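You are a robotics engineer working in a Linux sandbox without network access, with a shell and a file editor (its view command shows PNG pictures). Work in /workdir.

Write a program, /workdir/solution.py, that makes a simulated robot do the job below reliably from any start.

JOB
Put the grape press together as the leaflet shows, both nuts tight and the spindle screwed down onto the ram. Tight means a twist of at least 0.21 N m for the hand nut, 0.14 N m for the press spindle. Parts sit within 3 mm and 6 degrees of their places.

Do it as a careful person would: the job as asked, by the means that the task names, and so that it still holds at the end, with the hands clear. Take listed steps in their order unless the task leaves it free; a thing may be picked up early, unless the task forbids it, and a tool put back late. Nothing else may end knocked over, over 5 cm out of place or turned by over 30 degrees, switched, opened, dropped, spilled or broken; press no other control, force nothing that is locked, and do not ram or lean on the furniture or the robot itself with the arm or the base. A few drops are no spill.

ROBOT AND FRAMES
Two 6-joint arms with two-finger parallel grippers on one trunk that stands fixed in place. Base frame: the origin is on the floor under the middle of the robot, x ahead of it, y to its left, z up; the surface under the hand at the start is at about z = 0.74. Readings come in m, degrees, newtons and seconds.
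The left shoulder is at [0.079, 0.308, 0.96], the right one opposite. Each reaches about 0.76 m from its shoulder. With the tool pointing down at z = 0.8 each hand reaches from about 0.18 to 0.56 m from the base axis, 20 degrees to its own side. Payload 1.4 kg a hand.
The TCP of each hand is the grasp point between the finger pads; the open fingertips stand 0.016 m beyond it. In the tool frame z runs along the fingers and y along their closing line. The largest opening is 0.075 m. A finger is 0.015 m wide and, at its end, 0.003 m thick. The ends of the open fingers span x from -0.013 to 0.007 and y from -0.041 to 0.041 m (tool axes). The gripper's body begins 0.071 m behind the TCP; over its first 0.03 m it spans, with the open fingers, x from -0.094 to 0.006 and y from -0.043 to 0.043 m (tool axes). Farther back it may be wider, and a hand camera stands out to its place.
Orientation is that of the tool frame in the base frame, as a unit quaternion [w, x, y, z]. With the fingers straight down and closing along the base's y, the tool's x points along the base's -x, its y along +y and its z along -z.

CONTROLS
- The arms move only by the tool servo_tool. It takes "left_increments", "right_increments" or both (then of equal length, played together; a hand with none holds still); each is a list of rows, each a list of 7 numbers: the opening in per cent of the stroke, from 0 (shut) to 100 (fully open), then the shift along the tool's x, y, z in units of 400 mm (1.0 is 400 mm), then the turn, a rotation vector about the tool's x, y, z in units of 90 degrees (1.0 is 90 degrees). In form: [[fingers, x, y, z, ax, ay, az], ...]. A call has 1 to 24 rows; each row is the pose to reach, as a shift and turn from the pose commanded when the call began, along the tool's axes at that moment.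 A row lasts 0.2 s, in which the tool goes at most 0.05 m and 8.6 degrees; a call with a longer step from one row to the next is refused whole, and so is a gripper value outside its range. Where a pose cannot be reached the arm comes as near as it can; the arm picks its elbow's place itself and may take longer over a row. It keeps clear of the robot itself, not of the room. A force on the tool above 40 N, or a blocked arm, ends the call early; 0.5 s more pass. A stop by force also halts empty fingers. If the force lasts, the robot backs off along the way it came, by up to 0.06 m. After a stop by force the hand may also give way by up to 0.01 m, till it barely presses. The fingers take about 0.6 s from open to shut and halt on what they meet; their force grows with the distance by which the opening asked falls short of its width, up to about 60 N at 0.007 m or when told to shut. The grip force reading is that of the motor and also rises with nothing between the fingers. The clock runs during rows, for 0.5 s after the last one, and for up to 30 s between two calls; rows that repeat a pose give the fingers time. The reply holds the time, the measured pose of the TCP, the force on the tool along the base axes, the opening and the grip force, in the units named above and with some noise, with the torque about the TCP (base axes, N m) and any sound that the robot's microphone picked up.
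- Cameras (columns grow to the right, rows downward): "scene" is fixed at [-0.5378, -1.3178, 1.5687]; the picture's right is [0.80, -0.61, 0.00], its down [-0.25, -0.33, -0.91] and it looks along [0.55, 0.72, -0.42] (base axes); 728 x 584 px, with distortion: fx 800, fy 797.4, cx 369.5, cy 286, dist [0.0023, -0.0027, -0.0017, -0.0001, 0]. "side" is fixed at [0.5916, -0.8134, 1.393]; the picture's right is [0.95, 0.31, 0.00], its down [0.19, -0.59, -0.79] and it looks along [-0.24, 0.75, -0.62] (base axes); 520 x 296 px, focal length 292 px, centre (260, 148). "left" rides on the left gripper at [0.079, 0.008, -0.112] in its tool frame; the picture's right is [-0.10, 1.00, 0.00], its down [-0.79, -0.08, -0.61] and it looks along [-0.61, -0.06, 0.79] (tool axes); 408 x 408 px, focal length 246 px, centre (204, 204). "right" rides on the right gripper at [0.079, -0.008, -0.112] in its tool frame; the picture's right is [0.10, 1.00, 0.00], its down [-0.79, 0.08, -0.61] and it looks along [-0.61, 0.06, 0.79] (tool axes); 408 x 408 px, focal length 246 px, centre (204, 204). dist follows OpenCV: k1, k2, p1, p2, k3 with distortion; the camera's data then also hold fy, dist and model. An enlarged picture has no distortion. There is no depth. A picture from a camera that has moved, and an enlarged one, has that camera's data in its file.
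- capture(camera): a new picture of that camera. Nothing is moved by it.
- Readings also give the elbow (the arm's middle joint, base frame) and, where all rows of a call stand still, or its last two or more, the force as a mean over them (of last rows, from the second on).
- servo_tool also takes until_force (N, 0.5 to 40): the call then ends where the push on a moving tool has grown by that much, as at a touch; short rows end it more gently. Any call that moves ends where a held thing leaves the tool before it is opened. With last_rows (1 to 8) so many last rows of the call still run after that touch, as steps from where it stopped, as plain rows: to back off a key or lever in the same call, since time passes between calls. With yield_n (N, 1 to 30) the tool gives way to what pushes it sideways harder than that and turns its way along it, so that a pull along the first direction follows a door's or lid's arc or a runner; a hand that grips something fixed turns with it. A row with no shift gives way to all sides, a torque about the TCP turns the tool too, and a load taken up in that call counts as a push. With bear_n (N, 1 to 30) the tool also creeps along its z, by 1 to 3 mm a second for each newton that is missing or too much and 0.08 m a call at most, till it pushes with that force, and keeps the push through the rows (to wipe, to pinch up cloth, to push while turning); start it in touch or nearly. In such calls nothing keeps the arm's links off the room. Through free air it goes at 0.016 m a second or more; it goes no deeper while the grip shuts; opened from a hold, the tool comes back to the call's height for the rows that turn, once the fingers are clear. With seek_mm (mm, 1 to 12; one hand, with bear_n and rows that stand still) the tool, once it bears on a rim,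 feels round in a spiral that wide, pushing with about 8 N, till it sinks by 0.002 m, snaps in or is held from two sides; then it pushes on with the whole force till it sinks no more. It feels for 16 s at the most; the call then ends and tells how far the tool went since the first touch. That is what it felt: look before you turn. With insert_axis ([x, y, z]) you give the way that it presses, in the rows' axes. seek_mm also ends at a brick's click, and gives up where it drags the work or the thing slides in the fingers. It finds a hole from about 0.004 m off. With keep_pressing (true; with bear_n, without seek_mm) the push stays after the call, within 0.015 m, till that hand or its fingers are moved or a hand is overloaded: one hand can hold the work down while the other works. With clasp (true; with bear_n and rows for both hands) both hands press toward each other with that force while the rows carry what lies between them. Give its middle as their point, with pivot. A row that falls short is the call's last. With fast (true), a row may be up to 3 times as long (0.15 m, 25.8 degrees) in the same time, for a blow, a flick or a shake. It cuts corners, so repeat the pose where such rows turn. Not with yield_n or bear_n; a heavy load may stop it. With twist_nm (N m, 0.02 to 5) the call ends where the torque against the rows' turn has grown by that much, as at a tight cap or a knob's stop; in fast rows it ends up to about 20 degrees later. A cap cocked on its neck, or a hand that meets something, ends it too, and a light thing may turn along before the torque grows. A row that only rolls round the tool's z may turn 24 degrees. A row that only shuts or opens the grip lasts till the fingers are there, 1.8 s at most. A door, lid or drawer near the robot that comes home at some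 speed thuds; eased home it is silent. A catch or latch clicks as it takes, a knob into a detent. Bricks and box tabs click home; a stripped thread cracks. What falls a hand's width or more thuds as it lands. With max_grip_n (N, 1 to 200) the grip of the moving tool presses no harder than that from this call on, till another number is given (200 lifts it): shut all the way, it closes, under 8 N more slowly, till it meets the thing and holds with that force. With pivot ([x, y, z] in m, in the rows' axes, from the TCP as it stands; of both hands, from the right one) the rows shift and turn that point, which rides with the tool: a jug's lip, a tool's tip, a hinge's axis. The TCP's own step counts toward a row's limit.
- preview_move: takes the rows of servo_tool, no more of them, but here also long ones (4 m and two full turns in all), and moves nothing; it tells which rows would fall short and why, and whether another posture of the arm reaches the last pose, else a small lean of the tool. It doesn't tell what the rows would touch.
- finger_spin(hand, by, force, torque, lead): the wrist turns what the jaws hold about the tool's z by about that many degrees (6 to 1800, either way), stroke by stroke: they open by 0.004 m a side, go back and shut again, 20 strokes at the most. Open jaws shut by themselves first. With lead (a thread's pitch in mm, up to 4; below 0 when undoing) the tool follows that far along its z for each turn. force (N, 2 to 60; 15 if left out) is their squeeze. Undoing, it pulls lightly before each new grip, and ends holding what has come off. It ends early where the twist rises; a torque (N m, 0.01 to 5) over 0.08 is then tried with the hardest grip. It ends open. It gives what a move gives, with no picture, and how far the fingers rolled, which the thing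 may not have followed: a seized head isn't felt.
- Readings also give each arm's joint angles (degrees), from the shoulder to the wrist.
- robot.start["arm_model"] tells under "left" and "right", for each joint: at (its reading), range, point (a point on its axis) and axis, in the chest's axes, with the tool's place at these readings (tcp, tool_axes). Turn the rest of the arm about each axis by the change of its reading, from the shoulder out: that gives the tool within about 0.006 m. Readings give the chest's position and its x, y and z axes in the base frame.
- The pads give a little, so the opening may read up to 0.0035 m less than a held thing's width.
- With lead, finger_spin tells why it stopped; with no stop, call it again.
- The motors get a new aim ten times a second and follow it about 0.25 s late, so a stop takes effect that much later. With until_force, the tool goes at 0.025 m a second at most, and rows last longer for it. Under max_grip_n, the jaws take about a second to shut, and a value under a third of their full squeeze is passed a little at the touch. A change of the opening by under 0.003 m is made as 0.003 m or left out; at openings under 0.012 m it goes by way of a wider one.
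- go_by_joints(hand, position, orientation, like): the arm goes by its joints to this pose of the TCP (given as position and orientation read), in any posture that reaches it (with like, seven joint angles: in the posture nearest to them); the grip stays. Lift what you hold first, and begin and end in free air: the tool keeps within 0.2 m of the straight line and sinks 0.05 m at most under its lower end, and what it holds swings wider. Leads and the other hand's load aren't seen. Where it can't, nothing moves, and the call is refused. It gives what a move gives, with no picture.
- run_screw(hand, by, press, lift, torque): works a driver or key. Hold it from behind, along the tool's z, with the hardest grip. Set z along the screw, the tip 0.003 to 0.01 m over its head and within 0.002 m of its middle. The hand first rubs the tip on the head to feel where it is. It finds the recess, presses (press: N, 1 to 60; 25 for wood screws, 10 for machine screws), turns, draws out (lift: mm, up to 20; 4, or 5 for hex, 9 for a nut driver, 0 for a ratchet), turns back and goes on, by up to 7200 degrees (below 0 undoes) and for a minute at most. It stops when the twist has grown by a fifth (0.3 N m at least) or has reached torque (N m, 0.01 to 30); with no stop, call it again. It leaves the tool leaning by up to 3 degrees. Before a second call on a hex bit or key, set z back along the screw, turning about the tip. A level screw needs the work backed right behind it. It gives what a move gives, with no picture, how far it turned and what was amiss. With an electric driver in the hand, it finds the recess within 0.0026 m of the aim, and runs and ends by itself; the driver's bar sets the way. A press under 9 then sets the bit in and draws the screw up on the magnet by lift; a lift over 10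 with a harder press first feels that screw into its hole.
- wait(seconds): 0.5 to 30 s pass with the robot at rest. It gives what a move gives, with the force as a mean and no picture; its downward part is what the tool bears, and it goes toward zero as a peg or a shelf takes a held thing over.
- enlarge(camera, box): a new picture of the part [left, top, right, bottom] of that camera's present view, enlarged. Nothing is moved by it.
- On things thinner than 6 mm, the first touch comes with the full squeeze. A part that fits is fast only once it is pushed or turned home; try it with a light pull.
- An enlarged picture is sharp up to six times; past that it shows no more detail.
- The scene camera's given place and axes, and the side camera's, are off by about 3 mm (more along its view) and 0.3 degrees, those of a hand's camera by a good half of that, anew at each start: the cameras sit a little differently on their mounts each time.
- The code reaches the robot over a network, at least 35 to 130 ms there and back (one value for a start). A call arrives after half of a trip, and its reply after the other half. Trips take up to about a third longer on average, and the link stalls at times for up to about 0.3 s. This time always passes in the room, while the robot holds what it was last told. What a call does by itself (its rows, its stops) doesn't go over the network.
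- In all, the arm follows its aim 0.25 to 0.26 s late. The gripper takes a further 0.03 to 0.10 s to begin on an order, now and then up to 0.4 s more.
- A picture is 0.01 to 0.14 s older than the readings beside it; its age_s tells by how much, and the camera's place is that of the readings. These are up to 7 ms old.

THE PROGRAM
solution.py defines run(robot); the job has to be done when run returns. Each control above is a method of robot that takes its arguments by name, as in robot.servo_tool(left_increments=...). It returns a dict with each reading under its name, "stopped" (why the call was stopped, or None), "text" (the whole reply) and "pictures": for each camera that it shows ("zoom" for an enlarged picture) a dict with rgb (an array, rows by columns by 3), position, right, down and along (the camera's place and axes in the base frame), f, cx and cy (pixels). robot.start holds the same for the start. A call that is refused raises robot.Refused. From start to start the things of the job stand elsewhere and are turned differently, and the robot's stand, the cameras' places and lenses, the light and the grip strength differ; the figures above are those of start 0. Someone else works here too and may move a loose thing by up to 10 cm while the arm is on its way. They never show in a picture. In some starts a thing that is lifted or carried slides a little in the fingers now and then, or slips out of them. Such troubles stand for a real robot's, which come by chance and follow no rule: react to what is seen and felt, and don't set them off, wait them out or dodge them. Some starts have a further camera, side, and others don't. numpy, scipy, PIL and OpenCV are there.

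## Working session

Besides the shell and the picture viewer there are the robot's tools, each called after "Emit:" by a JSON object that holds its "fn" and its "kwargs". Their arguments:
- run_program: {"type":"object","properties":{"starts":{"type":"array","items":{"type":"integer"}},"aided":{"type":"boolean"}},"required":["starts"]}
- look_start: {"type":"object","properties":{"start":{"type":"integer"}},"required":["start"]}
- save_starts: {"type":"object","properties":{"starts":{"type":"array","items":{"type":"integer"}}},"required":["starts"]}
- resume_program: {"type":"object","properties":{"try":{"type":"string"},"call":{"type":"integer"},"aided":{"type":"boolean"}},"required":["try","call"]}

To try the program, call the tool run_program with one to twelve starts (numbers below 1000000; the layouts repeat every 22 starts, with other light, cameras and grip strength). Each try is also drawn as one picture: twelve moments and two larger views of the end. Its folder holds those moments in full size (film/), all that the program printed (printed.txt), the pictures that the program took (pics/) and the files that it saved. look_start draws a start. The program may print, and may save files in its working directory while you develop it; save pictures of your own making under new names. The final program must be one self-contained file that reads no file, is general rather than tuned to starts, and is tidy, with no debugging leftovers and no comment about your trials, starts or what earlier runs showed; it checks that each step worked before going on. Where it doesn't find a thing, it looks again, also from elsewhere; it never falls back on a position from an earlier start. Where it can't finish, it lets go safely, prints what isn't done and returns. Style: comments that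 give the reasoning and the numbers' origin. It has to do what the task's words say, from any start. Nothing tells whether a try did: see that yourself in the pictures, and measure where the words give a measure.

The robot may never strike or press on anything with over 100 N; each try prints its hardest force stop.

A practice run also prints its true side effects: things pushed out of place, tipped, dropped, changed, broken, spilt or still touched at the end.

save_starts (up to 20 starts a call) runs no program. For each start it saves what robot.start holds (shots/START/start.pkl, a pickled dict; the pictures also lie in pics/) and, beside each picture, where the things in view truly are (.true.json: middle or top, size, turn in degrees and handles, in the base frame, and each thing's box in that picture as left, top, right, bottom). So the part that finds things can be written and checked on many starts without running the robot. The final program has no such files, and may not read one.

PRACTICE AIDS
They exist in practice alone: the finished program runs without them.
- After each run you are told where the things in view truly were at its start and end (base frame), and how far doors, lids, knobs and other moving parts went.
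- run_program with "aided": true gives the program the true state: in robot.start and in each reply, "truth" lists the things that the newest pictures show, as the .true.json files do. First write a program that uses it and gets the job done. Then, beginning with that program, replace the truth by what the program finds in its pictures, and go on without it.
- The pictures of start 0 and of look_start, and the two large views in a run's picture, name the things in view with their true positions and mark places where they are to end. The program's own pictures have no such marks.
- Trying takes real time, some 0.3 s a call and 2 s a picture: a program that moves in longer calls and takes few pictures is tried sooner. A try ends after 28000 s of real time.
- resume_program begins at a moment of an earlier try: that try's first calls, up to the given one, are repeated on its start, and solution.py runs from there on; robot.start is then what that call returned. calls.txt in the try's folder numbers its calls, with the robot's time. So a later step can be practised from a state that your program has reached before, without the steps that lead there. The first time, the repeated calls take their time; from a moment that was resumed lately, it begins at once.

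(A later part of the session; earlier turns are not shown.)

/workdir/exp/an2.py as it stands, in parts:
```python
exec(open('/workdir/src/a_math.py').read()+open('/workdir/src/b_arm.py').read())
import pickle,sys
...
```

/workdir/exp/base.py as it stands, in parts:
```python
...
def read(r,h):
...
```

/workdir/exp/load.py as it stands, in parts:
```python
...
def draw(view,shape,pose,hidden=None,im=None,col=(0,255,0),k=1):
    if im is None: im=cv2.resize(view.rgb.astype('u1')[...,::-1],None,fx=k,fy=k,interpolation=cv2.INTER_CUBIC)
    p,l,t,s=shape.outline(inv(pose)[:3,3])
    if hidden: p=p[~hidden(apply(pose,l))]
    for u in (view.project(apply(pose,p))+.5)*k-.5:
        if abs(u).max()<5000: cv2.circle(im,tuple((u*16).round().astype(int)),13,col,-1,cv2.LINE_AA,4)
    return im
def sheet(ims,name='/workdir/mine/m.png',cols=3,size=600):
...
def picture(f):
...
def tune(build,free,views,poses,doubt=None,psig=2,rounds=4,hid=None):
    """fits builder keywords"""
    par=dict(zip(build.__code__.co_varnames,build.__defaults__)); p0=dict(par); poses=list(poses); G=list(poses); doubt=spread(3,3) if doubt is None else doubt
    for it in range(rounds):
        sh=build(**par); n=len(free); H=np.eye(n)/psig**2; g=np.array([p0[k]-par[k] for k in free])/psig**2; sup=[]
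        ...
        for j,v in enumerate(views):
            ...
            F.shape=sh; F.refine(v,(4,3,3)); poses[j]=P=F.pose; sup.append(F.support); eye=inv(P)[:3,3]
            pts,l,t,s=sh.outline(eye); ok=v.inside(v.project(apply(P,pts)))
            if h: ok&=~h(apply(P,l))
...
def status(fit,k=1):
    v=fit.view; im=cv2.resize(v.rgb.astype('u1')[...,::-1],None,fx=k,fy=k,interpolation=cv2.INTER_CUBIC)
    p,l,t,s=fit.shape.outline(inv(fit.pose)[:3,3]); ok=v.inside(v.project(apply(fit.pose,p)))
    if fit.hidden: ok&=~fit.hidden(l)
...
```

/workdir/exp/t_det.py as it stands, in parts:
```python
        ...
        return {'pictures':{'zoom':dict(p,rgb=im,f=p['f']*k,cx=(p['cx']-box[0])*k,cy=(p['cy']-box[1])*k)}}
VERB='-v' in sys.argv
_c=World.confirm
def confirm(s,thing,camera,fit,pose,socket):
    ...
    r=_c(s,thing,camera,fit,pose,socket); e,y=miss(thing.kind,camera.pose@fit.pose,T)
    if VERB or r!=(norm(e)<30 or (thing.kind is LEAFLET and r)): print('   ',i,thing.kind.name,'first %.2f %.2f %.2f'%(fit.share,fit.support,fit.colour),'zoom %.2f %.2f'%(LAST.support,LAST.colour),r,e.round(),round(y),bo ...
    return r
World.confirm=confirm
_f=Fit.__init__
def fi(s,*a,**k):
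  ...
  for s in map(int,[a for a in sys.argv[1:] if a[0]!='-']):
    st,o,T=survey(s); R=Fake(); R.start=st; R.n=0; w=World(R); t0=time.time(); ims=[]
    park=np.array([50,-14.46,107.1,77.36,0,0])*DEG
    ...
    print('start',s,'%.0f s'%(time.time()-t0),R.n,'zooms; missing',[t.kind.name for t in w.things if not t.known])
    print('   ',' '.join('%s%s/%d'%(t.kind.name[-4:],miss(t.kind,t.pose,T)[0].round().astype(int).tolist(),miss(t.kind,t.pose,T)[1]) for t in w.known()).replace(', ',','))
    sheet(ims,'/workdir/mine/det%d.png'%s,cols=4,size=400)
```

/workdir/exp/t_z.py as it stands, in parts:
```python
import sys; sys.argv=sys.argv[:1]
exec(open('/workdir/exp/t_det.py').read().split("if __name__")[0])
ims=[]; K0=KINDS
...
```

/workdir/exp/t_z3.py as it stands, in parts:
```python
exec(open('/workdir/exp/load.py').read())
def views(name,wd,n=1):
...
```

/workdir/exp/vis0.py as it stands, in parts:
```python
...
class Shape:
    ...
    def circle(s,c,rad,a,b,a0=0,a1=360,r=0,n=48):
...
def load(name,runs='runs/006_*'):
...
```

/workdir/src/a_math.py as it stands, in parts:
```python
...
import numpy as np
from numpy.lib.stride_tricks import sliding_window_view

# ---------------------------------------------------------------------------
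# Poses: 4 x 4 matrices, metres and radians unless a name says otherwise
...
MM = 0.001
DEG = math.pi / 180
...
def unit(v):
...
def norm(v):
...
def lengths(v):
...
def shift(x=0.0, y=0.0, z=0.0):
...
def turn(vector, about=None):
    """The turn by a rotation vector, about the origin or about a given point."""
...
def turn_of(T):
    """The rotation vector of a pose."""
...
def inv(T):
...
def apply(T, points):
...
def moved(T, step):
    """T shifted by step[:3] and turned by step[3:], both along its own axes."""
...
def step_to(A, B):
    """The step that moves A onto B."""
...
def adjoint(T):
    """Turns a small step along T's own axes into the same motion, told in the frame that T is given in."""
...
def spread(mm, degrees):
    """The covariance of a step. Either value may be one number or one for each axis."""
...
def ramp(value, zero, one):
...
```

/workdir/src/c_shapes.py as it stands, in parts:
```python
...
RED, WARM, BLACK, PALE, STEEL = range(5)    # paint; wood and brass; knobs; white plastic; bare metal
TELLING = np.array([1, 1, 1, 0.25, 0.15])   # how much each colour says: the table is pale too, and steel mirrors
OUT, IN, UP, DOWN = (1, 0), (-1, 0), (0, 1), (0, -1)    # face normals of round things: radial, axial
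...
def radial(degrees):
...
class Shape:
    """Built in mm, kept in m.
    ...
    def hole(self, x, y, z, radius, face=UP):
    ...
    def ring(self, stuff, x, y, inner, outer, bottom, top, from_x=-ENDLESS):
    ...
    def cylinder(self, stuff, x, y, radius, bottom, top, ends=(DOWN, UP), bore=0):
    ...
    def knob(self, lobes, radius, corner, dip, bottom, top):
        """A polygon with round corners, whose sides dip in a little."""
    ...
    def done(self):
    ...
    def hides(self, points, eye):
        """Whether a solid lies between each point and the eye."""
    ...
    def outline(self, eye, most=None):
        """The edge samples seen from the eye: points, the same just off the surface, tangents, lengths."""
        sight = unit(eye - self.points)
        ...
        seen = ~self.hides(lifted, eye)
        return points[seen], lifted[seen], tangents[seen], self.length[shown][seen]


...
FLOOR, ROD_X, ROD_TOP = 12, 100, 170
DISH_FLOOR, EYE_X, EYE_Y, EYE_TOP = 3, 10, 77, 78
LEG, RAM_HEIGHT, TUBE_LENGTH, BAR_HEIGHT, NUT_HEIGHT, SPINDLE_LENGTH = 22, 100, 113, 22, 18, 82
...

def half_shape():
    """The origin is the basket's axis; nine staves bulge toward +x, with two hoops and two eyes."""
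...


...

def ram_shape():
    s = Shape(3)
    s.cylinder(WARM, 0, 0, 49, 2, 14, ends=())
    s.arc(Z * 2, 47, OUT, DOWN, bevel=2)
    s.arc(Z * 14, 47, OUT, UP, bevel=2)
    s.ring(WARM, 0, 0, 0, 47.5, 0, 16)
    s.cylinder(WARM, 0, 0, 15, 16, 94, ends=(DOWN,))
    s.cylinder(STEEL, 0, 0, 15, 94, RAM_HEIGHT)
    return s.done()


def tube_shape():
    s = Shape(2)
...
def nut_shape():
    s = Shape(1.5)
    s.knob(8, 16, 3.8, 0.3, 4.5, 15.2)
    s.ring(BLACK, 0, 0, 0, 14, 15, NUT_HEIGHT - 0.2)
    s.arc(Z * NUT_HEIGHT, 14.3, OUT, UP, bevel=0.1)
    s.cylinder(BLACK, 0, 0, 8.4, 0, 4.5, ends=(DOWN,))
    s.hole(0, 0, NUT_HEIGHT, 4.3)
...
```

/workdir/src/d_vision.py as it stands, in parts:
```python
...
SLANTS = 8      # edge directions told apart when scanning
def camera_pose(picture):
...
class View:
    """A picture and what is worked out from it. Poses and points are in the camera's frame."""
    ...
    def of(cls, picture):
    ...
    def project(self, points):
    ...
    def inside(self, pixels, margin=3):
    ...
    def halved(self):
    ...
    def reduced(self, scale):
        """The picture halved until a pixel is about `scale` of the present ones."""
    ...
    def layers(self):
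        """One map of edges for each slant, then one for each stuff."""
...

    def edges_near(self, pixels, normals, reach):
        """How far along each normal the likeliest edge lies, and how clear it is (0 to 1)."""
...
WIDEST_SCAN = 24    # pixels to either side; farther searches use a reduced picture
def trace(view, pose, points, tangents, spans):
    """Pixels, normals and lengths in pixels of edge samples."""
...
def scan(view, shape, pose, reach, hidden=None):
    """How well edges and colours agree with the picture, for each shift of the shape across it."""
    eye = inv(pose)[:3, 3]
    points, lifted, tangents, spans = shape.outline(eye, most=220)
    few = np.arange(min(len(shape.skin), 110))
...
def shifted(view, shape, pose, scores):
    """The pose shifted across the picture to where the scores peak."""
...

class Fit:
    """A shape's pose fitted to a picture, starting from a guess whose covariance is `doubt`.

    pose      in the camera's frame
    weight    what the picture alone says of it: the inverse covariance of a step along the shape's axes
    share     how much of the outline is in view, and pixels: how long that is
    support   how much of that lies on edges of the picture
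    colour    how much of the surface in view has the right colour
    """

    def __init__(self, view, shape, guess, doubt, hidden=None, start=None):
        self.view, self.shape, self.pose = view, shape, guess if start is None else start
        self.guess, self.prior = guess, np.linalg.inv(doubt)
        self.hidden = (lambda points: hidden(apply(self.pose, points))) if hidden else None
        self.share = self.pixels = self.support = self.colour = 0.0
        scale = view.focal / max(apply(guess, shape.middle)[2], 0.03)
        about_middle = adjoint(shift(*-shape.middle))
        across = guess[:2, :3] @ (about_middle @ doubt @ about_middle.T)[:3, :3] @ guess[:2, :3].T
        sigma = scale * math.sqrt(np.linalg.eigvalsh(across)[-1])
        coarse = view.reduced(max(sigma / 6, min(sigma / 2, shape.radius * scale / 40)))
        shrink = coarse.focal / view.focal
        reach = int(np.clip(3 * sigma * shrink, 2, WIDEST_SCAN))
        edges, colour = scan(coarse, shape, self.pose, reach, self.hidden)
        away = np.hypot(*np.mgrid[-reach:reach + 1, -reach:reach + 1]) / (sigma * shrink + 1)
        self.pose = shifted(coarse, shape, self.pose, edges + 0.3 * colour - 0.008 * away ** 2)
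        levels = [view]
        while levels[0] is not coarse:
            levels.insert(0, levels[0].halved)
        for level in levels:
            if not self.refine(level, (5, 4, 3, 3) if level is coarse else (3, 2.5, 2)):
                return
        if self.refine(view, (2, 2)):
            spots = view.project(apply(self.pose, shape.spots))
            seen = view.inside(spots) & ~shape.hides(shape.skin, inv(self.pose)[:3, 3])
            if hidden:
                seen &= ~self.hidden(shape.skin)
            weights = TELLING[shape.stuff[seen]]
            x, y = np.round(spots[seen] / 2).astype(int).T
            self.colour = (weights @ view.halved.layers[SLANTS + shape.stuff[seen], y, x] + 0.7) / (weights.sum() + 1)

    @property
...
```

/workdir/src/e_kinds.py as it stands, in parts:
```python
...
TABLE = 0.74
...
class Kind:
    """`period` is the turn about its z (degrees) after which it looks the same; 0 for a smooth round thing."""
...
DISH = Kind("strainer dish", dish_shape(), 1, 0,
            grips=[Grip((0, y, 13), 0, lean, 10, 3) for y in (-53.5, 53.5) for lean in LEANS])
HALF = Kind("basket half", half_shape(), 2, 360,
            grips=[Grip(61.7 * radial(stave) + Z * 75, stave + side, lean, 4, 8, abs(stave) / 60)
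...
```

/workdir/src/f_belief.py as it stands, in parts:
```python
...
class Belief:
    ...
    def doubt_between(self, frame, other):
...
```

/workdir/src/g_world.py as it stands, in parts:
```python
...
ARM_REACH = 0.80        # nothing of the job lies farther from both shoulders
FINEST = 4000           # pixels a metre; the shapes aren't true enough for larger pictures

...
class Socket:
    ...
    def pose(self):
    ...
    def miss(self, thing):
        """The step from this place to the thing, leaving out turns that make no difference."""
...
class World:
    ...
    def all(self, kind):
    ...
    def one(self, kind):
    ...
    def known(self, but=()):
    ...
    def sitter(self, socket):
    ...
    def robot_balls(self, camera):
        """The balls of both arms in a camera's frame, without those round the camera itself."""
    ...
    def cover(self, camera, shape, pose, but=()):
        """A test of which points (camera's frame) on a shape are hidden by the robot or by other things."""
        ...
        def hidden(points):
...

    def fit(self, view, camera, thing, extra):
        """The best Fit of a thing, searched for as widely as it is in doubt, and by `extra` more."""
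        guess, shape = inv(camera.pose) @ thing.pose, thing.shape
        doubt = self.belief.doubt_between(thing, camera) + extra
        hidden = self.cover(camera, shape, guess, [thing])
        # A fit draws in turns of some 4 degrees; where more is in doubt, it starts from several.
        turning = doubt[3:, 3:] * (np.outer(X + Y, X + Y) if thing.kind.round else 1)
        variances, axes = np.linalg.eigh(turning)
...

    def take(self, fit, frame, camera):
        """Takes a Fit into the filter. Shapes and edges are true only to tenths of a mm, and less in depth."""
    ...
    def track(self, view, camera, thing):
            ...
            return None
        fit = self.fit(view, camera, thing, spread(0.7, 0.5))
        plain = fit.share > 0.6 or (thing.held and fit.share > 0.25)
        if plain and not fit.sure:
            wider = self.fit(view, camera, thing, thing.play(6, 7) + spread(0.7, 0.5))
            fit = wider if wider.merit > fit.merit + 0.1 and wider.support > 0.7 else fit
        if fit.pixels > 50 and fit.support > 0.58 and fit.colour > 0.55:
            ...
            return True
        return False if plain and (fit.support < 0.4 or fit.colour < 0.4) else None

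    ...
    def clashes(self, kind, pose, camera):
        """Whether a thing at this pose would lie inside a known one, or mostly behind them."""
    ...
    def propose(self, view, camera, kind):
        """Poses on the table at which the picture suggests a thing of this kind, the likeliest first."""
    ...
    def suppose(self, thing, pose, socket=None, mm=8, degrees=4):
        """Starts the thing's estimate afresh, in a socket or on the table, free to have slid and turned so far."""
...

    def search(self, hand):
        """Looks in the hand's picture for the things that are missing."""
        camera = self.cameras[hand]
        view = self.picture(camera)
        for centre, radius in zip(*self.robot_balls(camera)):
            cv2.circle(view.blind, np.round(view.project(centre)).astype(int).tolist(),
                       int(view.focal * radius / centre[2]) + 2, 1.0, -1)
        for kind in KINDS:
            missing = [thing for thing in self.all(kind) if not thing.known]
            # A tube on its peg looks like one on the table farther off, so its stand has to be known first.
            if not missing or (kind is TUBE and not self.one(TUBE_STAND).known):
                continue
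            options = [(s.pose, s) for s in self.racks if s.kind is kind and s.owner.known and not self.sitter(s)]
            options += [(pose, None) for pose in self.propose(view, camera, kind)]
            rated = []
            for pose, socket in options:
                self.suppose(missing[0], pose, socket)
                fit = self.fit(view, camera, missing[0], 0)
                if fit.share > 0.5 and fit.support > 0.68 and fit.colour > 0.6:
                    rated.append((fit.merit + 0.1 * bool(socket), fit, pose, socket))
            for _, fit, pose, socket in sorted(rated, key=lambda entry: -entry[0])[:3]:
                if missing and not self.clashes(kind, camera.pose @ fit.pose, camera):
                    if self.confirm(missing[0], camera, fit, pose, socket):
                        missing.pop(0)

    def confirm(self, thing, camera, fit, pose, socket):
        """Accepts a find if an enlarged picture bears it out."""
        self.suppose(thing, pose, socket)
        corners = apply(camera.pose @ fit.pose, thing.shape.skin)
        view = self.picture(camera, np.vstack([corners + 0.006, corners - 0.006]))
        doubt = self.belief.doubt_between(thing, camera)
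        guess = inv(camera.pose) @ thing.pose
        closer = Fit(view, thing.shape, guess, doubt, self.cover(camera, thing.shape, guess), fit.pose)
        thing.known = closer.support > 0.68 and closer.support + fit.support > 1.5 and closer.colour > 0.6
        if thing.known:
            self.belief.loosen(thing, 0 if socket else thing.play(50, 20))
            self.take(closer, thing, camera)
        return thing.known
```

```bash
cd /workdir && python3 - <<'E'
p='src/d_vision.py'; s=open(p).read()
a=s.index('class Fit:')
s=s[:a]+'''class Fit:
    """A shape's pose fitted to a picture, from a guess whose covariance is `doubt`, or from a better `start`.

    pose      in the camera's frame
    weight    what the picture alone says of it: the inverse covariance of a step along the shape's axes
    share     how much of the outline is in view, and pixels: how long that is
    support   how much of that lies on edges of the picture
    colour    how much of the surface in view has the right colour
    """

    def __init__(self, view, shape, guess, doubt, hidden=None, start=None, reach=None):
        self.view, self.shape, self.pose = view, shape, guess if start is None else start
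        self.guess, self.prior = guess, np.linalg.inv(doubt)
        self.hidden = (lambda points: hidden(apply(self.pose, points))) if hidden else None
        self.share = self.pixels = self.support = self.colour = 0.0
        self.scale = view.focal / max(apply(guess, shape.middle)[2], 0.03)
        about_middle = adjoint(shift(*-shape.middle))
        across = guess[:2, :3] @ (about_middle @ doubt @ about_middle.T)[:3, :3] @ guess[:2, :3].T
        if self.draw_in(self.scale * (reach or math.sqrt(np.linalg.eigvalsh(across)[-1]))):
            spots = view.project(apply(self.pose, shape.spots))
            seen = view.inside(spots) & ~shape.hides(shape.skin, inv(self.pose)[:3, 3])
            if hidden:
                seen &= ~self.hidden(shape.skin)
            weights = TELLING[shape.stuff[seen]]
            x, y = np.round(spots[seen] / 2).astype(int).T
            self.colour = (weights @ view.halved.layers[SLANTS + shape.stuff[seen], y, x] + 0.7) / (weights.sum() + 1)

    @property
    def merit(self):
        return self.support + 0.5 * self.colour

    @property
    def sure(self):
        return self.support > 0.8 and self.colour > 0.7

    def draw_in(self, sigma):
        """Scans a reduced picture some `sigma` pixels round the pose, then refines it up to full size."""
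        coarse = self.view.reduced(max(sigma / 6, min(sigma / 2, self.shape.radius * self.scale / 40)))
        sigma *= coarse.focal / self.view.focal
        reach = int(np.clip(3 * sigma, 2, WIDEST_SCAN))
        edges, colour = scan(coarse, self.shape, self.pose, reach, self.hidden)
        away = np.hypot(*np.mgrid[-reach:reach + 1, -reach:reach + 1]) / (sigma + 1)
        self.pose = shifted(coarse, self.shape, self.pose, edges + 0.3 * colour - 0.008 * away ** 2)
        levels = [self.view]
        while levels[0] is not coarse:
            levels.insert(0, levels[0].halved)
        return (all(self.refine(level, (5, 4, 3, 3) if level is coarse else (3, 2.5, 2)) for level in levels)
                and self.refine(self.view, (2, 2)))

    def samples(self, view, shape):
        """The edge samples that the picture can show: points, tangents, lengths, and which are on the outline."""
        points, lifted, tangents, spans, outer = shape.outline(inv(self.pose)[:3, 3])
        pixels, _, drawn = trace(view, self.pose, points, tangents, spans)
        seen = view.inside(pixels) & (apply(self.pose, points)[:, 2] > 0.02)
        if self.hidden:
            seen[seen] = ~self.hidden(lifted[seen])
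        self.share, self.pixels = spans[seen].sum() / (spans.sum() + 1e-9), drawn[seen].sum()
        return points[seen], tangents[seen], spans[seen], outer[seen]

    def step(self, view, points, normals, off, weights):
        """A Gauss-Newton step that moves the points by `off` pixels along their normals."""
        seen_at = apply(self.pose, points)
        depthward = -(normals * seen_at[:, :2]).sum(axis=1) / seen_at[:, 2]
        slope = (np.c_[normals, depthward] * view.focal / seen_at[:, 2:]) @ self.pose[:3, :3]
        J = np.c_[slope, np.cross(points, slope)]
        self.weight, self.pull = J.T @ (J * weights[:, None]), J.T @ (weights * off)
        step = np.linalg.solve(self.weight + self.prior, self.pull + self.prior @ step_to(self.pose, self.guess))
        self.pose, self.pull = moved(self.pose, step), self.pull - self.weight @ step

    def refine(self, view, reaches):
        """Draws the outline onto the nearest edges."""
        points, tangents, spans, outer = self.samples(view, self.shape)
        if len(points) < 8:
            return False
        for reach in reaches:
            pixels, normals, drawn = trace(view, self.pose, points, tangents, spans)
            off, clear = view.edges_near(pixels, normals, reach)
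            # Eight pixels of clear edge count as one measurement good to a pixel.
            counts = np.minimum(drawn / 8, 1)
            self.step(view, points, normals, off, counts * clear / (1 + (off / (0.4 * reach)) ** 2))
        slack = 0.1 * MM * self.scale
        on_edge = ramp(clear, 0, 0.4) * ramp(np.abs(off), 1.8 + slack, 0.9 + slack)
        # Two faces of one colour may meet without a trace, so a missing inner edge counts little.
        counts = counts * np.where(outer, 1, 0.35)
        self.support = counts @ on_edge / counts.sum() if view is self.view else 0.0
        return True


class SieveFit(Fit):
    """The dish's rim is faint and doubled, but its holes are crisp. They lie on circles, whatever its turn."""

    def draw_in(self, sigma):
        view = self.view
        points, tangents, spans, _ = self.samples(view, SIEVE)
        holes = view.dots(SIEVE_HOLE * MM * self.scale)
        if len(points) < 60 or not len(holes):
            return len(points) >= 60
        pitch = 1.2 * MM * self.scale
        steps = np.arange(-(count := min(math.ceil(3 * sigma / pitch), 20)), count + 1) * pitch
        shifts = np.stack(np.meshgrid(steps, steps), axis=-1)
        tree = KDTree(view.project(apply(self.pose, points)))
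        away = tree.query(holes - shifts[:, :, None], distance_upper_bound=2 * pitch)[0]
        scores = np.exp(-(away / pitch) ** 2).sum(axis=-1) - 0.3 * (lengths(shifts) / (sigma + pitch)) ** 2
        self.pose = shift(*shifts.reshape(-1, 2)[scores.argmax()] / self.scale, 0) @ self.pose
        points, tangents, spans, _ = self.samples(view, SIEVE)
        if len(points) < 60:
            return False
        for reach in np.array([2, 1.5, 1, 0.7, 0.7]) * MM * self.scale:
            pixels, normals, _ = trace(view, self.pose, points, tangents, spans)
            away, k = KDTree(pixels).query(holes)
            off, near = ((holes - pixels[k]) * normals[k]).sum(axis=1), away < 2 * reach
            self.step(view, points[k], normals[k], off, 4 * near / (1 + (off / (0.5 * reach)) ** 2))
        # Each circle has six holes more than the last, so they are 2 pi / 6 circle steps apart.
        expected = spans.sum() / (SIEVE_STEP * MM * math.tau / 6)
        self.support = min(1.0, (near & (np.abs(off) < reach)).sum() / (0.85 * expected))
        return True
'''
s=s.replace('''    def edges_near(self''','''    def dots(self, radius):
        """The pixels of spots of about that radius which are darker than all round them."""
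        grey = cv2.GaussianBlur(self.tones.mean(axis=2), (0, 0), 0.4 * radius)
        n = math.ceil(2 * radius)
        around = cv2.erode(grey, cv2.circle(np.zeros((2 * n + 1,) * 2, np.uint8), (n, n), n, 1))
        y, x = np.array(np.nonzero(((around > grey + 0.03 + self.grain) & (grey == cv2.erode(grey, None)))[1:-1, 1:-1])) + 1
        before, after = np.c_[grey[y, x - 1], grey[y - 1, x]], np.c_[grey[y, x + 1], grey[y + 1, x]]
        return np.c_[x, y] + (before - after) / (2 * (before + after) - 4 * grey[y, x, None] + 1e-9)

    def edges_near(self''')
s=s.replace("points, lifted, tangents, spans = shape.outline(eye, most=220)","points, lifted, tangents, spans, _ = shape.outline(eye, most=220)")
open(p,'w').write(s)
p='src/a_math.py'; s=open(p).read()
s=s.replace("import sliding_window_view\n","import sliding_window_view\nfrom scipy.spatial import KDTree\n"); open(p,'w').write(s)
p='src/c_shapes.py'; s=open(p).read()
s=s.replace('''        """The edge samples seen from the eye: points, the same just off the surface, tangents, lengths."""''',
'''        """The edge samples seen from the eye: points, the same just off the surface, tangents, lengths, and
        which of them part the shape from something else."""''')
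s=s.replace('''        return points[seen], lifted[seen], tangents[seen], self.length[shown][seen]''',
'''        outer = (a * b <= 0) | (a == b)
        return points[seen], lifted[seen], tangents[seen], self.length[shown][seen], outer[shown][seen]''')
s=s.replace('''def half_shape():''','''def sieve_shape():
    """The four circles on which the dish's holes lie."""
    s = Shape(0.8)
    for k in range(1, 5):
        s.hole(0, 0, DISH_FLOOR, k * SIEVE_STEP)
    s.ring(STEEL, 0, 0, 52, 55, 0, 17)
    return s.done()


def half_shape():''')
s=s.replace("DISH_FLOOR, EYE_X, EYE_Y, EYE_TOP = 3, 10, 77, 78","DISH_FLOOR, SIEVE_STEP, SIEVE_HOLE = 3, 10, 1.6\nEYE_X, EYE_Y, EYE_TOP = 10, 77, 78")
a=s.index('def ram_shape'); b=s.index('def tube_shape')
s=s[:a]+'''def ram_shape():
    s = Shape(3)
    s.cylinder(WARM, 0, 0, 48.6, 0.8, 15.3)
    s.cylinder(WARM, 0, 0, 14.7, 15.3, 94.3, ends=(DOWN,))
    s.cylinder(STEEL, 0, 0, 15.6, 94.3, RAM_HEIGHT - 0.7)
    return s.done()


'''+s[b:]
s=s.replace("s.knob(8, 16, 3.8, 0.3, 4.5, 15.2)","s.knob(8, 16, 3.8, 0.3, 5.2, 16.2)").replace("s.cylinder(BLACK, 0, 0, 8.4, 0, 4.5, ends=(DOWN,))","s.cylinder(BLACK, 0, 0, 8.4, 0, 5.2, ends=(DOWN,))")
open(p,'w').write(s)
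p='src/e_kinds.py'; s=open(p).read()
s=s.replace('HALF = Kind(','SIEVE = sieve_shape()\nHALF = Kind('); open(p,'w').write(s)
p='exp/load.py'; s=open(p).read()
s=s.replace("p,l,t,s=shape.outline","p,l,t,s,_=shape.outline").replace("pts,l,t,s=sh.outline","pts,l,t,s,_=sh.outline").replace("p,l,t,s=fit.shape.outline","p,l,t,s,_=fit.shape.outline"); open(p,'w').write(s)
E
cat > exp/t_z5.py <<'E'
exec(open('/workdir/exp/t_z3.py').read().split("if __name__")[0])
p=picture('/workdir/runs/004_start0/pics/009_zoom'); V=[(View.of(p),camera_pose(p),dict(centre=[.306,.262,.748]))]+views('strainer dish',.06); sh=DISH.shape; ims=[]
for v,C,t in V:
    f=SieveFit(v,sh,inv(C)@shift(*t['centre'][:2],TABLE),spread(10,3)); print('%.2f %.2f'%(f.share,f.support),((C@f.pose)[:3,3]-[*t['centre'][:2],TABLE])/MM,turn_of(C@f.pose)[:2]/DEG)
    prof=[]
    for z in(17,):
        a,r=np.meshgrid(np.arange(0,360,1.),np.arange(46,60,.1)); P=(radial(a)*r[...,None]+Z*z)*MM
        prof.append(cv2.remap(v.rgb,v.project(apply(f.pose,P)).astype('f4'),None,cv2.INTER_LINEAR))
    im=np.vstack(prof)[...,::-1]; im=np.clip(im*200/np.percentile(im,90),0,255).astype('u1').copy(); im[60,::8]=im[90,::8]=(0,255,0); ims.append(im)
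sheet(ims,cols=2,size=720)
E
python3 exp/t_z5.py
```

```text
1.00 1.00 [ 2.27  0.63 -6.42] [ 0.78 -1.06]
1.00 1.00 [ 2.23 13.01 -7.57] [ 2.25 -0.44]
1.00 1.00 [-8.95  5.76  0.81] [0.23 0.14]
1.00 1.00 [0.87 5.09 3.4 ] [ 0.72 -0.29]
1.00 1.00 [ 1.9  -5.13 -2.73] [-0.22 -0.16]
1.00 1.00 [-1.93 -1.94  1.14] [-0.17  0.46]
```

View /workdir/mine/m.png

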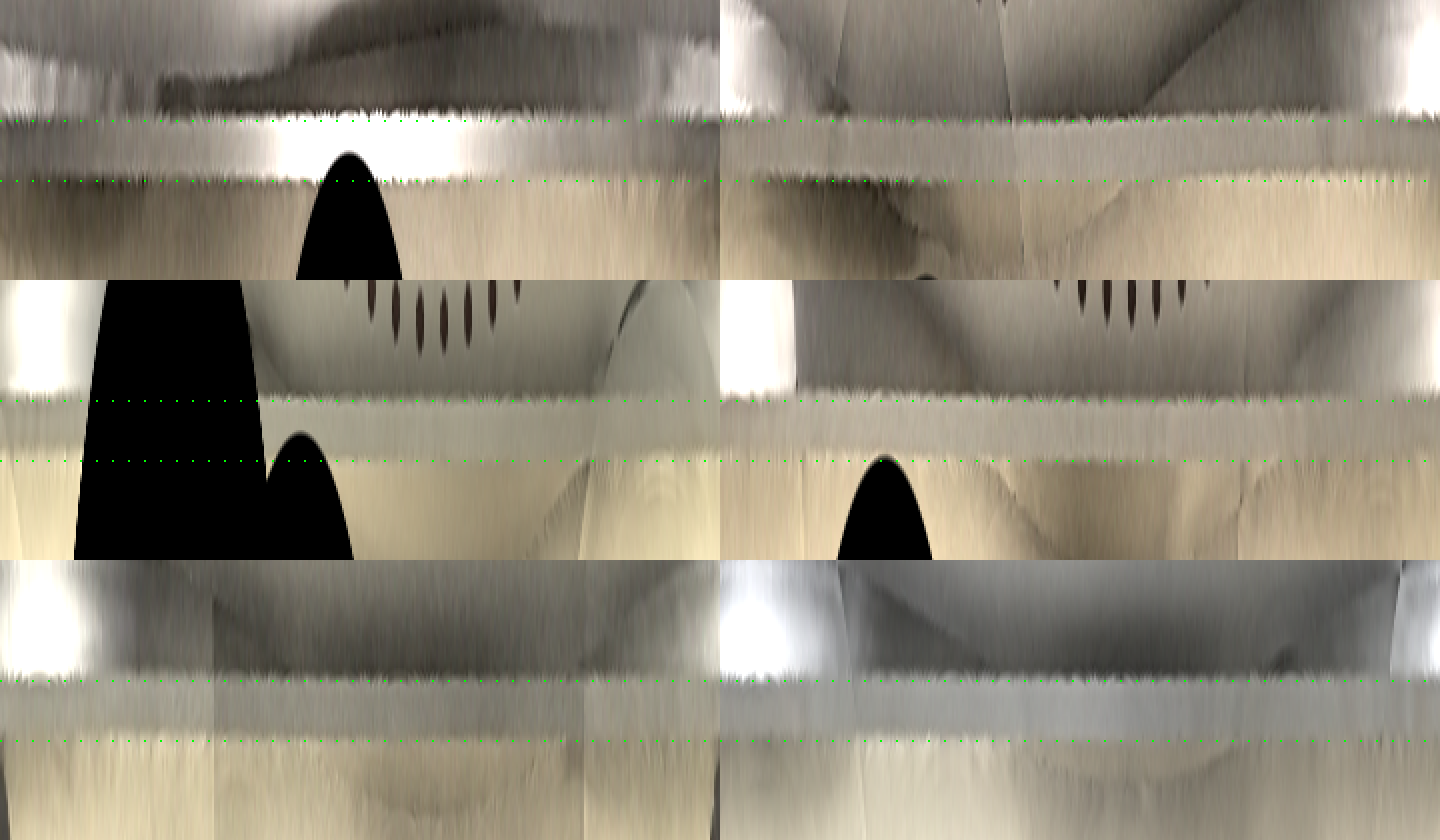

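```bash
cd /workdir && python3 - <<'E'
p='src/g_world.py'; s=open(p).read()
a=s.index('    def fit(self, view'); b=s.index('    def take(self')
s=s[:a]+'''    def fit(self, view, camera, thing, extra=0, near=None):
        """The best Fit of a thing, searched for as widely as it is in doubt and by `extra` more, or just `near` a pose."""
        guess, shape = inv(camera.pose) @ thing.pose, thing.shape
        doubt = self.belief.doubt_between(thing, camera) + extra
        start, reach = (guess, None) if near is None else (near, 1.5 * MM)
        hidden = self.cover(camera, shape, start, [thing])
        if thing.kind is DISH:
            return SieveFit(view, shape, guess, doubt, hidden, start)
        # A fit draws in turns of some 4 degrees; where more is in doubt, it starts from several.
        turning = doubt[3:, 3:] * (np.outer(X + Y, X + Y) if thing.kind.round else 1)
        variances, axes = np.linalg.eigh(turning)
        count = min(int(2 * math.sqrt(variances[-1]) / (5 * DEG)), 5)
        turns = [axes[:, -1] * k * 5 * DEG for k in range(-count, count + 1)]
        lobed = thing.kind.round and thing.kind.period and doubt[5, 5] > (5 * DEG) ** 2
        rolls = np.arange(-2, 2) * thing.kind.period / 4 * DEG if lobed else [0]
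        fits = [Fit(view, shape, guess, doubt, hidden, start @ turn(v, shape.middle) @ turn(Z * roll), reach)
                for v, roll in itertools.product(turns, rolls)]
        return max(fits, key=lambda fit: fit.merit)

'''+s[b:]
s=s.replace('''        doubt = self.belief.doubt_between(thing, camera)
        guess = inv(camera.pose) @ thing.pose
        closer = Fit(view, thing.shape, guess, doubt, self.cover(camera, thing.shape, guess), fit.pose)
''','''        closer = self.fit(view, camera, thing, near=fit.pose)
''').replace("fit = self.fit(view, camera, missing[0], 0)","fit = self.fit(view, camera, missing[0])")
open(p,'w').write(s)
p='exp/t_det.py'; s=open(p).read()
a=s.index("_f=Fit.__init__"); b=s.index("if __name__")
s=s[:a]+'''_f=World.fit
def fi(s,*a,**k):
    global LAST
    LAST=_f(s,*a,**k); return LAST
World.fit=fi
'''+s[b:]
s=s.replace("    if VERB or r!=","    key=(i,thing.kind.name,r)\n    if key in SEEN: return r\n    SEEN.add(key)\n    if VERB or r!=").replace("VERB='-v'","SEEN=set(); VERB='-v'").replace("t0=time.time(); ims=[]","t0=time.time(); ims=[]; SEEN.clear()")
s=s.replace("for t in w.known()).replace","for t in w.known() if t.kind is not LEAFLET and norm(miss(t.kind,t.pose,T)[0])>18).replace")
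open(p,'w').write(s)
E
export OMP_NUM_THREADS=1 OPENBLAS_NUM_THREADS=1; (python3 exp/t_det.py 2 0 3 > /tmp/d1 2>&1 &  python3 exp/t_det.py 6 9 15 > /tmp/d2 2>&1; wait); cat /tmp/d1 /tmp/d2 | cut -c1-200 | head -60
```

```text
   lost 8 ['leaflet', 'strainer dish']
    8 pan first 0.83 0.94 0.92 zoom 0.94 0.94 True [-4. 37. -1.] 2 False
    8 spacer tube first 0.79 0.84 0.98 zoom 0.72 0.98 True [-14.  44. -16.] 0 False
start 2 67 s 25 zooms; missing ['basket half', 'strainer dish']
    pan[-5,34,0]/1 half[-8,16,1]/0 ram[3,21,0]/0 sbar[-5,27,0]/0 lder[5,24,2]/0 tube[-19,16,1]/0 tube[-14,38,-15]/0 nut[7,29,0]/0 aple[8,30,0]/2
    0 ram first 1.00 0.96 0.89 zoom 0.64 0.97 False [-5. -7. -1.] 0 False
    0 spindle first 1.00 0.95 0.92 zoom 0.56 0.97 False [-10.  -5.   0.] 0 False
    2 staple first 0.99 0.83 0.64 zoom 0.51 0.65 False [-14.  -3.  -0.] -20 False
   lost 6 ['strainer dish']
    6 staple first 1.00 0.82 0.78 zoom 0.54 0.93 False [ 23.  11. -12.] 10 False
    9 staple first 0.78 0.95 0.92 zoom 0.69 0.96 True [ 20.  20. -13.] -8 False
start 0 92 s 43 zooms; missing ['strainer dish']
    half[-10,17,0]/0 ndle[12,14,2]/0 aple[15,14,0]/2 aple[20,29,-13]/0
    1 spindle first 0.83 0.93 0.94 zoom 0.64 0.98 False [-5.  1.  0.] 0 False
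   lost 5 ['basket half']
   lost 6 ['strainer dish']
    6 staple first 1.00 0.97 0.83 zoom 0.51 0.90 False [  8.  -7. -13.] -13 False
   lost 8 ['leaflet']
start 3 78 s 29 zooms; missing ['basket half', 'strainer dish']
    
   lost 1 ['nut']
   lost 6 ['staple']
   lost 8 ['strainer dish']
    9 spindle first 0.88 0.99 0.98 zoom 0.64 1.00 False [-7. -5. -0.] 0 False
start 6 138 s 35 zooms; missing ['strainer dish']
    
    1 spacer holder first 0.58 0.91 0.93 zoom 0.85 0.96 True [-137. -640.    2.] 89 False
    1 nut first 0.75 0.99 0.95 zoom 0.66 0.99 False [-1.  8. -0.] 0 False
    1 staple first 1.00 0.80 0.94 zoom 0.47 0.87 False [ 18.   9. -13.] 2 False
    4 spacer tube first 0.98 0.77 0.98 zoom 0.44 0.98 False [  6.   9. -15.] 0 False
    5 spacer tube first 1.00 0.79 0.98 zoom 0.47 0.98 False [ 16.  14. -15.] 0 False
   lost 6 ['leaflet', 'basket half', 'spacer holder', 'staple']
   lost 8 ['strainer dish']
start 9 75 s 51 zooms; missing ['basket half', 'strainer dish']
    ram[14,11,0]/0 lder[13,15,2]/1 lder[-8,17,2]/1 tube[-8,18,1]/0 tube[-8,16,1]/0 ndle[5,18,1]/0 nut[19,5,0]/0 aple[16,17,0]/0
    5 pan first 0.73 0.86 0.94 zoom 0.81 0.95 True [ 18. -28.  -0.] 180 False
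    5 spindle first 0.87 0.94 0.94 zoom 0.67 0.98 False [-0. -6. -0.] 0 False
   lost 6 ['staple']
    6 ram first 0.80 0.96 0.68 zoom 0.65 0.75 False [ 1.  0. -0.] 0 False
start 15 120 s 30 zooms; missing ['basket half', 'basket half', 'strainer dish', 'spacer holder', 'spacer tube', 'spacer tube']
    pan[18,-28,0]/179
```

```bash
cd /workdir && python3 - <<'E'
p='src/g_world.py'; s=open(p).read()
a=s.index('    def search(self, hand)')
s=s[:a]+'''    def search(self, hand):
        """Looks in the hand's picture for the things that are missing."""
        camera = self.cameras[hand]
        view = self.picture(camera)
        for centre, radius in zip(*self.robot_balls(camera)):
            cv2.circle(view.blind, np.round(view.project(centre)).astype(int).tolist(),
                       int(view.focal * radius / centre[2]) + 2, 1.0, -1)
        for kind in KINDS:
            missing = [thing for thing in self.all(kind) if not thing.known]
            # A tube on its peg looks like one on the table farther off, so its stand has to be known first.
            if not missing or (kind is TUBE and not self.one(TUBE_STAND).known):
                continue
            options = [(s.pose, s) for s in self.racks if s.kind is kind and s.owner.known and not self.sitter(s)]
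            options += [(pose, None) for pose in self.propose(view, camera, kind)]
            hints = []
            for pose, socket in options:
                self.suppose(missing[0], pose, socket)
                fit = self.fit(view, camera, missing[0])
                # A corner of one white block looks like a corner of the other.
                whole = fit.share > (0.85 if kind in (HOLDER, TUBE_STAND) else 0.5)
                if whole and fit.support > 0.65 and fit.colour > 0.6:
                    hints.append((fit, pose, socket))
            hints.sort(key=lambda hint: -hint[0].merit)
            while hints and missing:
                first = hints[0][0].pose
                rivals = [hint for hint in hints if norm(np.cross(unit(apply(first, kind.shape.middle)),
                                                                  apply(hint[0].pose, kind.shape.middle))) < 0.03]
                hints = [hint for hint in hints if not any(hint is rival for rival in rivals)]
                if not self.clashes(kind, camera.pose @ first, camera) and self.confirm(missing[0], camera, rivals):
                    missing.pop(0)

    def confirm(self, thing, camera, rivals):
        """Accepts the best of rival readings of one spot, if an enlarged picture bears it out."""
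        corners = apply(camera.pose @ rivals[0][0].pose, thing.shape.skin)
        view = self.picture(camera, np.vstack([corners + 0.006, corners - 0.006]))
        closer = []
        for fit, pose, socket in rivals[:5]:
            self.suppose(thing, pose, socket)
            closer.append((self.fit(view, camera, thing, near=fit.pose), pose, socket))
        fit, pose, socket = max(closer, key=lambda hint: hint[0].merit + 0.1 * bool(hint[2]))
        if thing.kind in (PAN, HOLDER):
            # Only a spout or some holes tell these from their half turn.
            self.suppose(thing, pose @ HALF_TURN)
            turned = self.fit(view, camera, thing, near=fit.pose @ HALF_TURN)
            if abs(turned.support - fit.support) < 0.03:
                return False
            fit, pose = (turned, pose @ HALF_TURN) if turned.support > fit.support else (fit, pose)
        thing.known = fit.support > 0.7 and fit.colour > 0.6
        if thing.known:
            self.suppose(thing, pose, socket, 50, 20)
            self.take(fit, thing, camera)
        return thing.known
'''
s=s.replace('''        if thing.kind is DISH:
''','''        if thing.kind is DISH and view.focal / norm(start[:3, 3]) > 800:     # its holes are then 3 pixels wide
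''')
s=s.replace('''        fit = self.fit(view, camera, thing, spread(0.7, 0.5))
        plain = fit.share > 0.6 or (thing.held and fit.share > 0.25)
''','''        fit = self.fit(view, camera, thing, spread(0.7, 0.5))
        if thing.kind is DISH and not isinstance(fit, SieveFit):
            return None
        plain = fit.share > 0.6 or (thing.held and fit.share > 0.25)
''')
s=s.replace("        return False if plain and (fit.support < 0.4 or fit.colour < 0.4) else None",
"""        near = norm(points.mean(axis=0)) < 0.38
        return False if plain and near and (fit.support < 0.4 or fit.colour < 0.4) else None""")
s=s.replace("FINEST = 4000 ","HALF_TURN = turn(Z * math.pi)\nFINEST = 4000 ")
open(p,'w').write(s)
p='exp/t_det.py'; s=open(p).read()
a=s.index("def confirm"); b=s.index("World.confirm=")
s=s[:a]+'''def confirm(s,thing,camera,rivals):
    FITS.clear(); r=_c(s,thing,camera,rivals); z=max(FITS,key=lambda f:f.merit); fit=rivals[0][0]; e,y=miss(thing.kind,camera.pose@z.pose,T)
    if VERB or r!=(norm(e)<30 or (thing.kind is LEAFLET and r)): print('   ',i,thing.kind.name,'first %.2f %.2f %.2f'%(fit.share,fit.support,fit.colour),'zoom %.2f %.2f'%(z.support,z.colour),r,e.round(),round(y),bool(thing.socket))
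    return r
FITS=[]
'''+s[b:]
s=s.replace("LAST=_f(s,*a,**k); return LAST","LAST=_f(s,*a,**k); FITS.append(LAST); return LAST")
s=s.replace("        im=None\n","        im=None\n        if VERB: print(i,hand.offset/DEG,step_to(cam.given,cam.local)[:3]/MM)\n")
open(p,'w').write(s)
E
export OMP_NUM_THREADS=1 OPENBLAS_NUM_THREADS=1; (python3 exp/t_det.py 2 -v > /tmp/d1 2>&1 &  python3 exp/t_det.py 9 > /tmp/d2 2>&1; wait); cat /tmp/d1 /tmp/d2 | cut -c1-200 | head -70
```

```text
    0 leaflet first 1.00 0.85 0.83 zoom 0.67 0.90 False [nan nan nan] 0 False
    0 crossbar first 0.98 0.99 0.81 zoom 0.98 0.84 True [20.  4.  0.] 1 False
    0 strainer dish first 0.75 0.89 0.99 zoom 1.00 0.99 True [0. 0. 2.] 0 False
    0 spindle first 1.00 0.96 0.91 zoom 0.75 0.98 True [26.  6.  2.] 0 False
    0 nut first 1.00 0.99 0.69 zoom 0.85 1.00 True [24. -0. -1.] 0 False
    0 nut first 1.00 0.68 1.00 zoom 0.31 0.35 False [-191.  385.    0.] 0 False
    0 staple first 1.00 0.74 0.84 zoom 0.36 0.85 False [-278.   55.  -13.] 79 False
0 [ 0.12  0.05 -0.19 -0.65 -0.08 -0.28] [-0.22  0.79  0.14]
    1 leaflet first 1.00 0.83 0.63 zoom 0.48 0.74 False [nan nan nan] 0 False
    1 ram first 1.00 0.97 0.95 zoom 0.84 0.96 True [-4.  4.  2.] 0 False
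    1 parts holder first 0.92 0.99 0.99 zoom 0.93 0.98 True [-1.  3.  2.] -1 False
    1 nut first 1.00 0.80 1.00 zoom 0.21 0.57 False [-354. -267.    0.] 0 False
    1 nut first 1.00 0.73 1.00 zoom 0.31 0.76 False [-325. -285.    1.] 0 False
    1 staple first 0.63 0.97 0.86 zoom 0.82 0.91 True [ 1.  2. -0.] -3 False
1 [ 0.34 -0.53  0.61  0.    0.04  2.05] [ 0.05  0.78 -0.49]
    2 leaflet first 1.00 0.99 0.99 zoom 0.97 0.99 True [nan nan nan] 0 False
    2 spacer holder first 1.00 0.66 0.94 zoom 0.59 0.94 False [ -128. -1153.     4.] -70 False
    2 nut first 1.00 0.99 0.89 zoom 0.77 0.99 True [-5.  6. -1.] 0 False
    2 staple first 0.92 1.00 0.82 zoom 0.83 0.97 True [-5.  6. -0.] 3 False
2 [0.22 0.02 0.3  0.18 0.3  1.94] [ 0.13  0.74 -1.1 ]
    3 pan first 0.95 0.95 0.97 zoom 0.92 0.98 True [-2.  3. -1.] 1 False
    3 basket half first 1.00 0.97 0.81 zoom 0.90 0.86 True [-2.  6. -1.] 0 False
3 [ 0.05 -0.24  0.32  0.24 -0.04  2.09] [ 0.18  0.79 -0.89]
    4 basket half first 0.96 0.94 0.72 zoom 0.93 0.86 True [-1.  4. -0.] 0 False
4 [ 0.07 -0.34  0.32  0.25  0.05  2.13] [ 0.2   0.8  -0.94]
5 [ 0.21 -0.26  0.07  0.15 -0.02  1.85] [ 0.28  0.86 -1.26]
6 [-1.24  0.9   0.19  1.25 -1.4   1.  ] [-0.99 -0.25 -0.96]
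7 [-1.51  0.24  1.01  2.09 -1.56  1.5 ] [-1.06 -0.23 -2.01]
    8 spacer holder first 1.00 0.86 0.99 zoom 0.89 0.99 True [ 1. -0.  3.] -1 False
    8 spacer tube first 0.86 0.97 0.98 zoom 0.91 0.98 True [ 1. -1.  1.] 0 True
    8 spacer tube first 0.86 0.97 0.98 zoom 0.97 0.98 True [1. 1. 1.] 0 True
8 [-1.16  0.12  1.13  2.1  -1.54  1.36] [-1.17 -0.14 -2.38]
9 [-1.22  0.02  1.08  2.05 -1.56  1.54] [-1.24 -0.06 -2.61]
10 [-1.26  0.05  1.07  1.98 -1.57  1.56] [-1.23 -0.04 -2.88]
11 [-1.33  0.12  0.71  1.78 -1.6   1.69] [-1.29 -0.   -3.4 ]
start 2 49 s 23 zooms; missing []
    
    1 nut first 0.77 0.98 0.96 zoom 0.66 0.99 False [-0. 10. -1.] 0 False
    2 spindle first 1.00 0.98 0.99 zoom 0.68 0.98 False [-4.  7.  1.] 0 False
start 9 71 s 29 zooms; missing ['crossbar']
    half[-8,16,0]/2 ram[14,11,0]/0 lder[13,15,2]/1 ndle[6,19,1]/0 nut[19,6,0]/0 aple[15,17,0]/0
```

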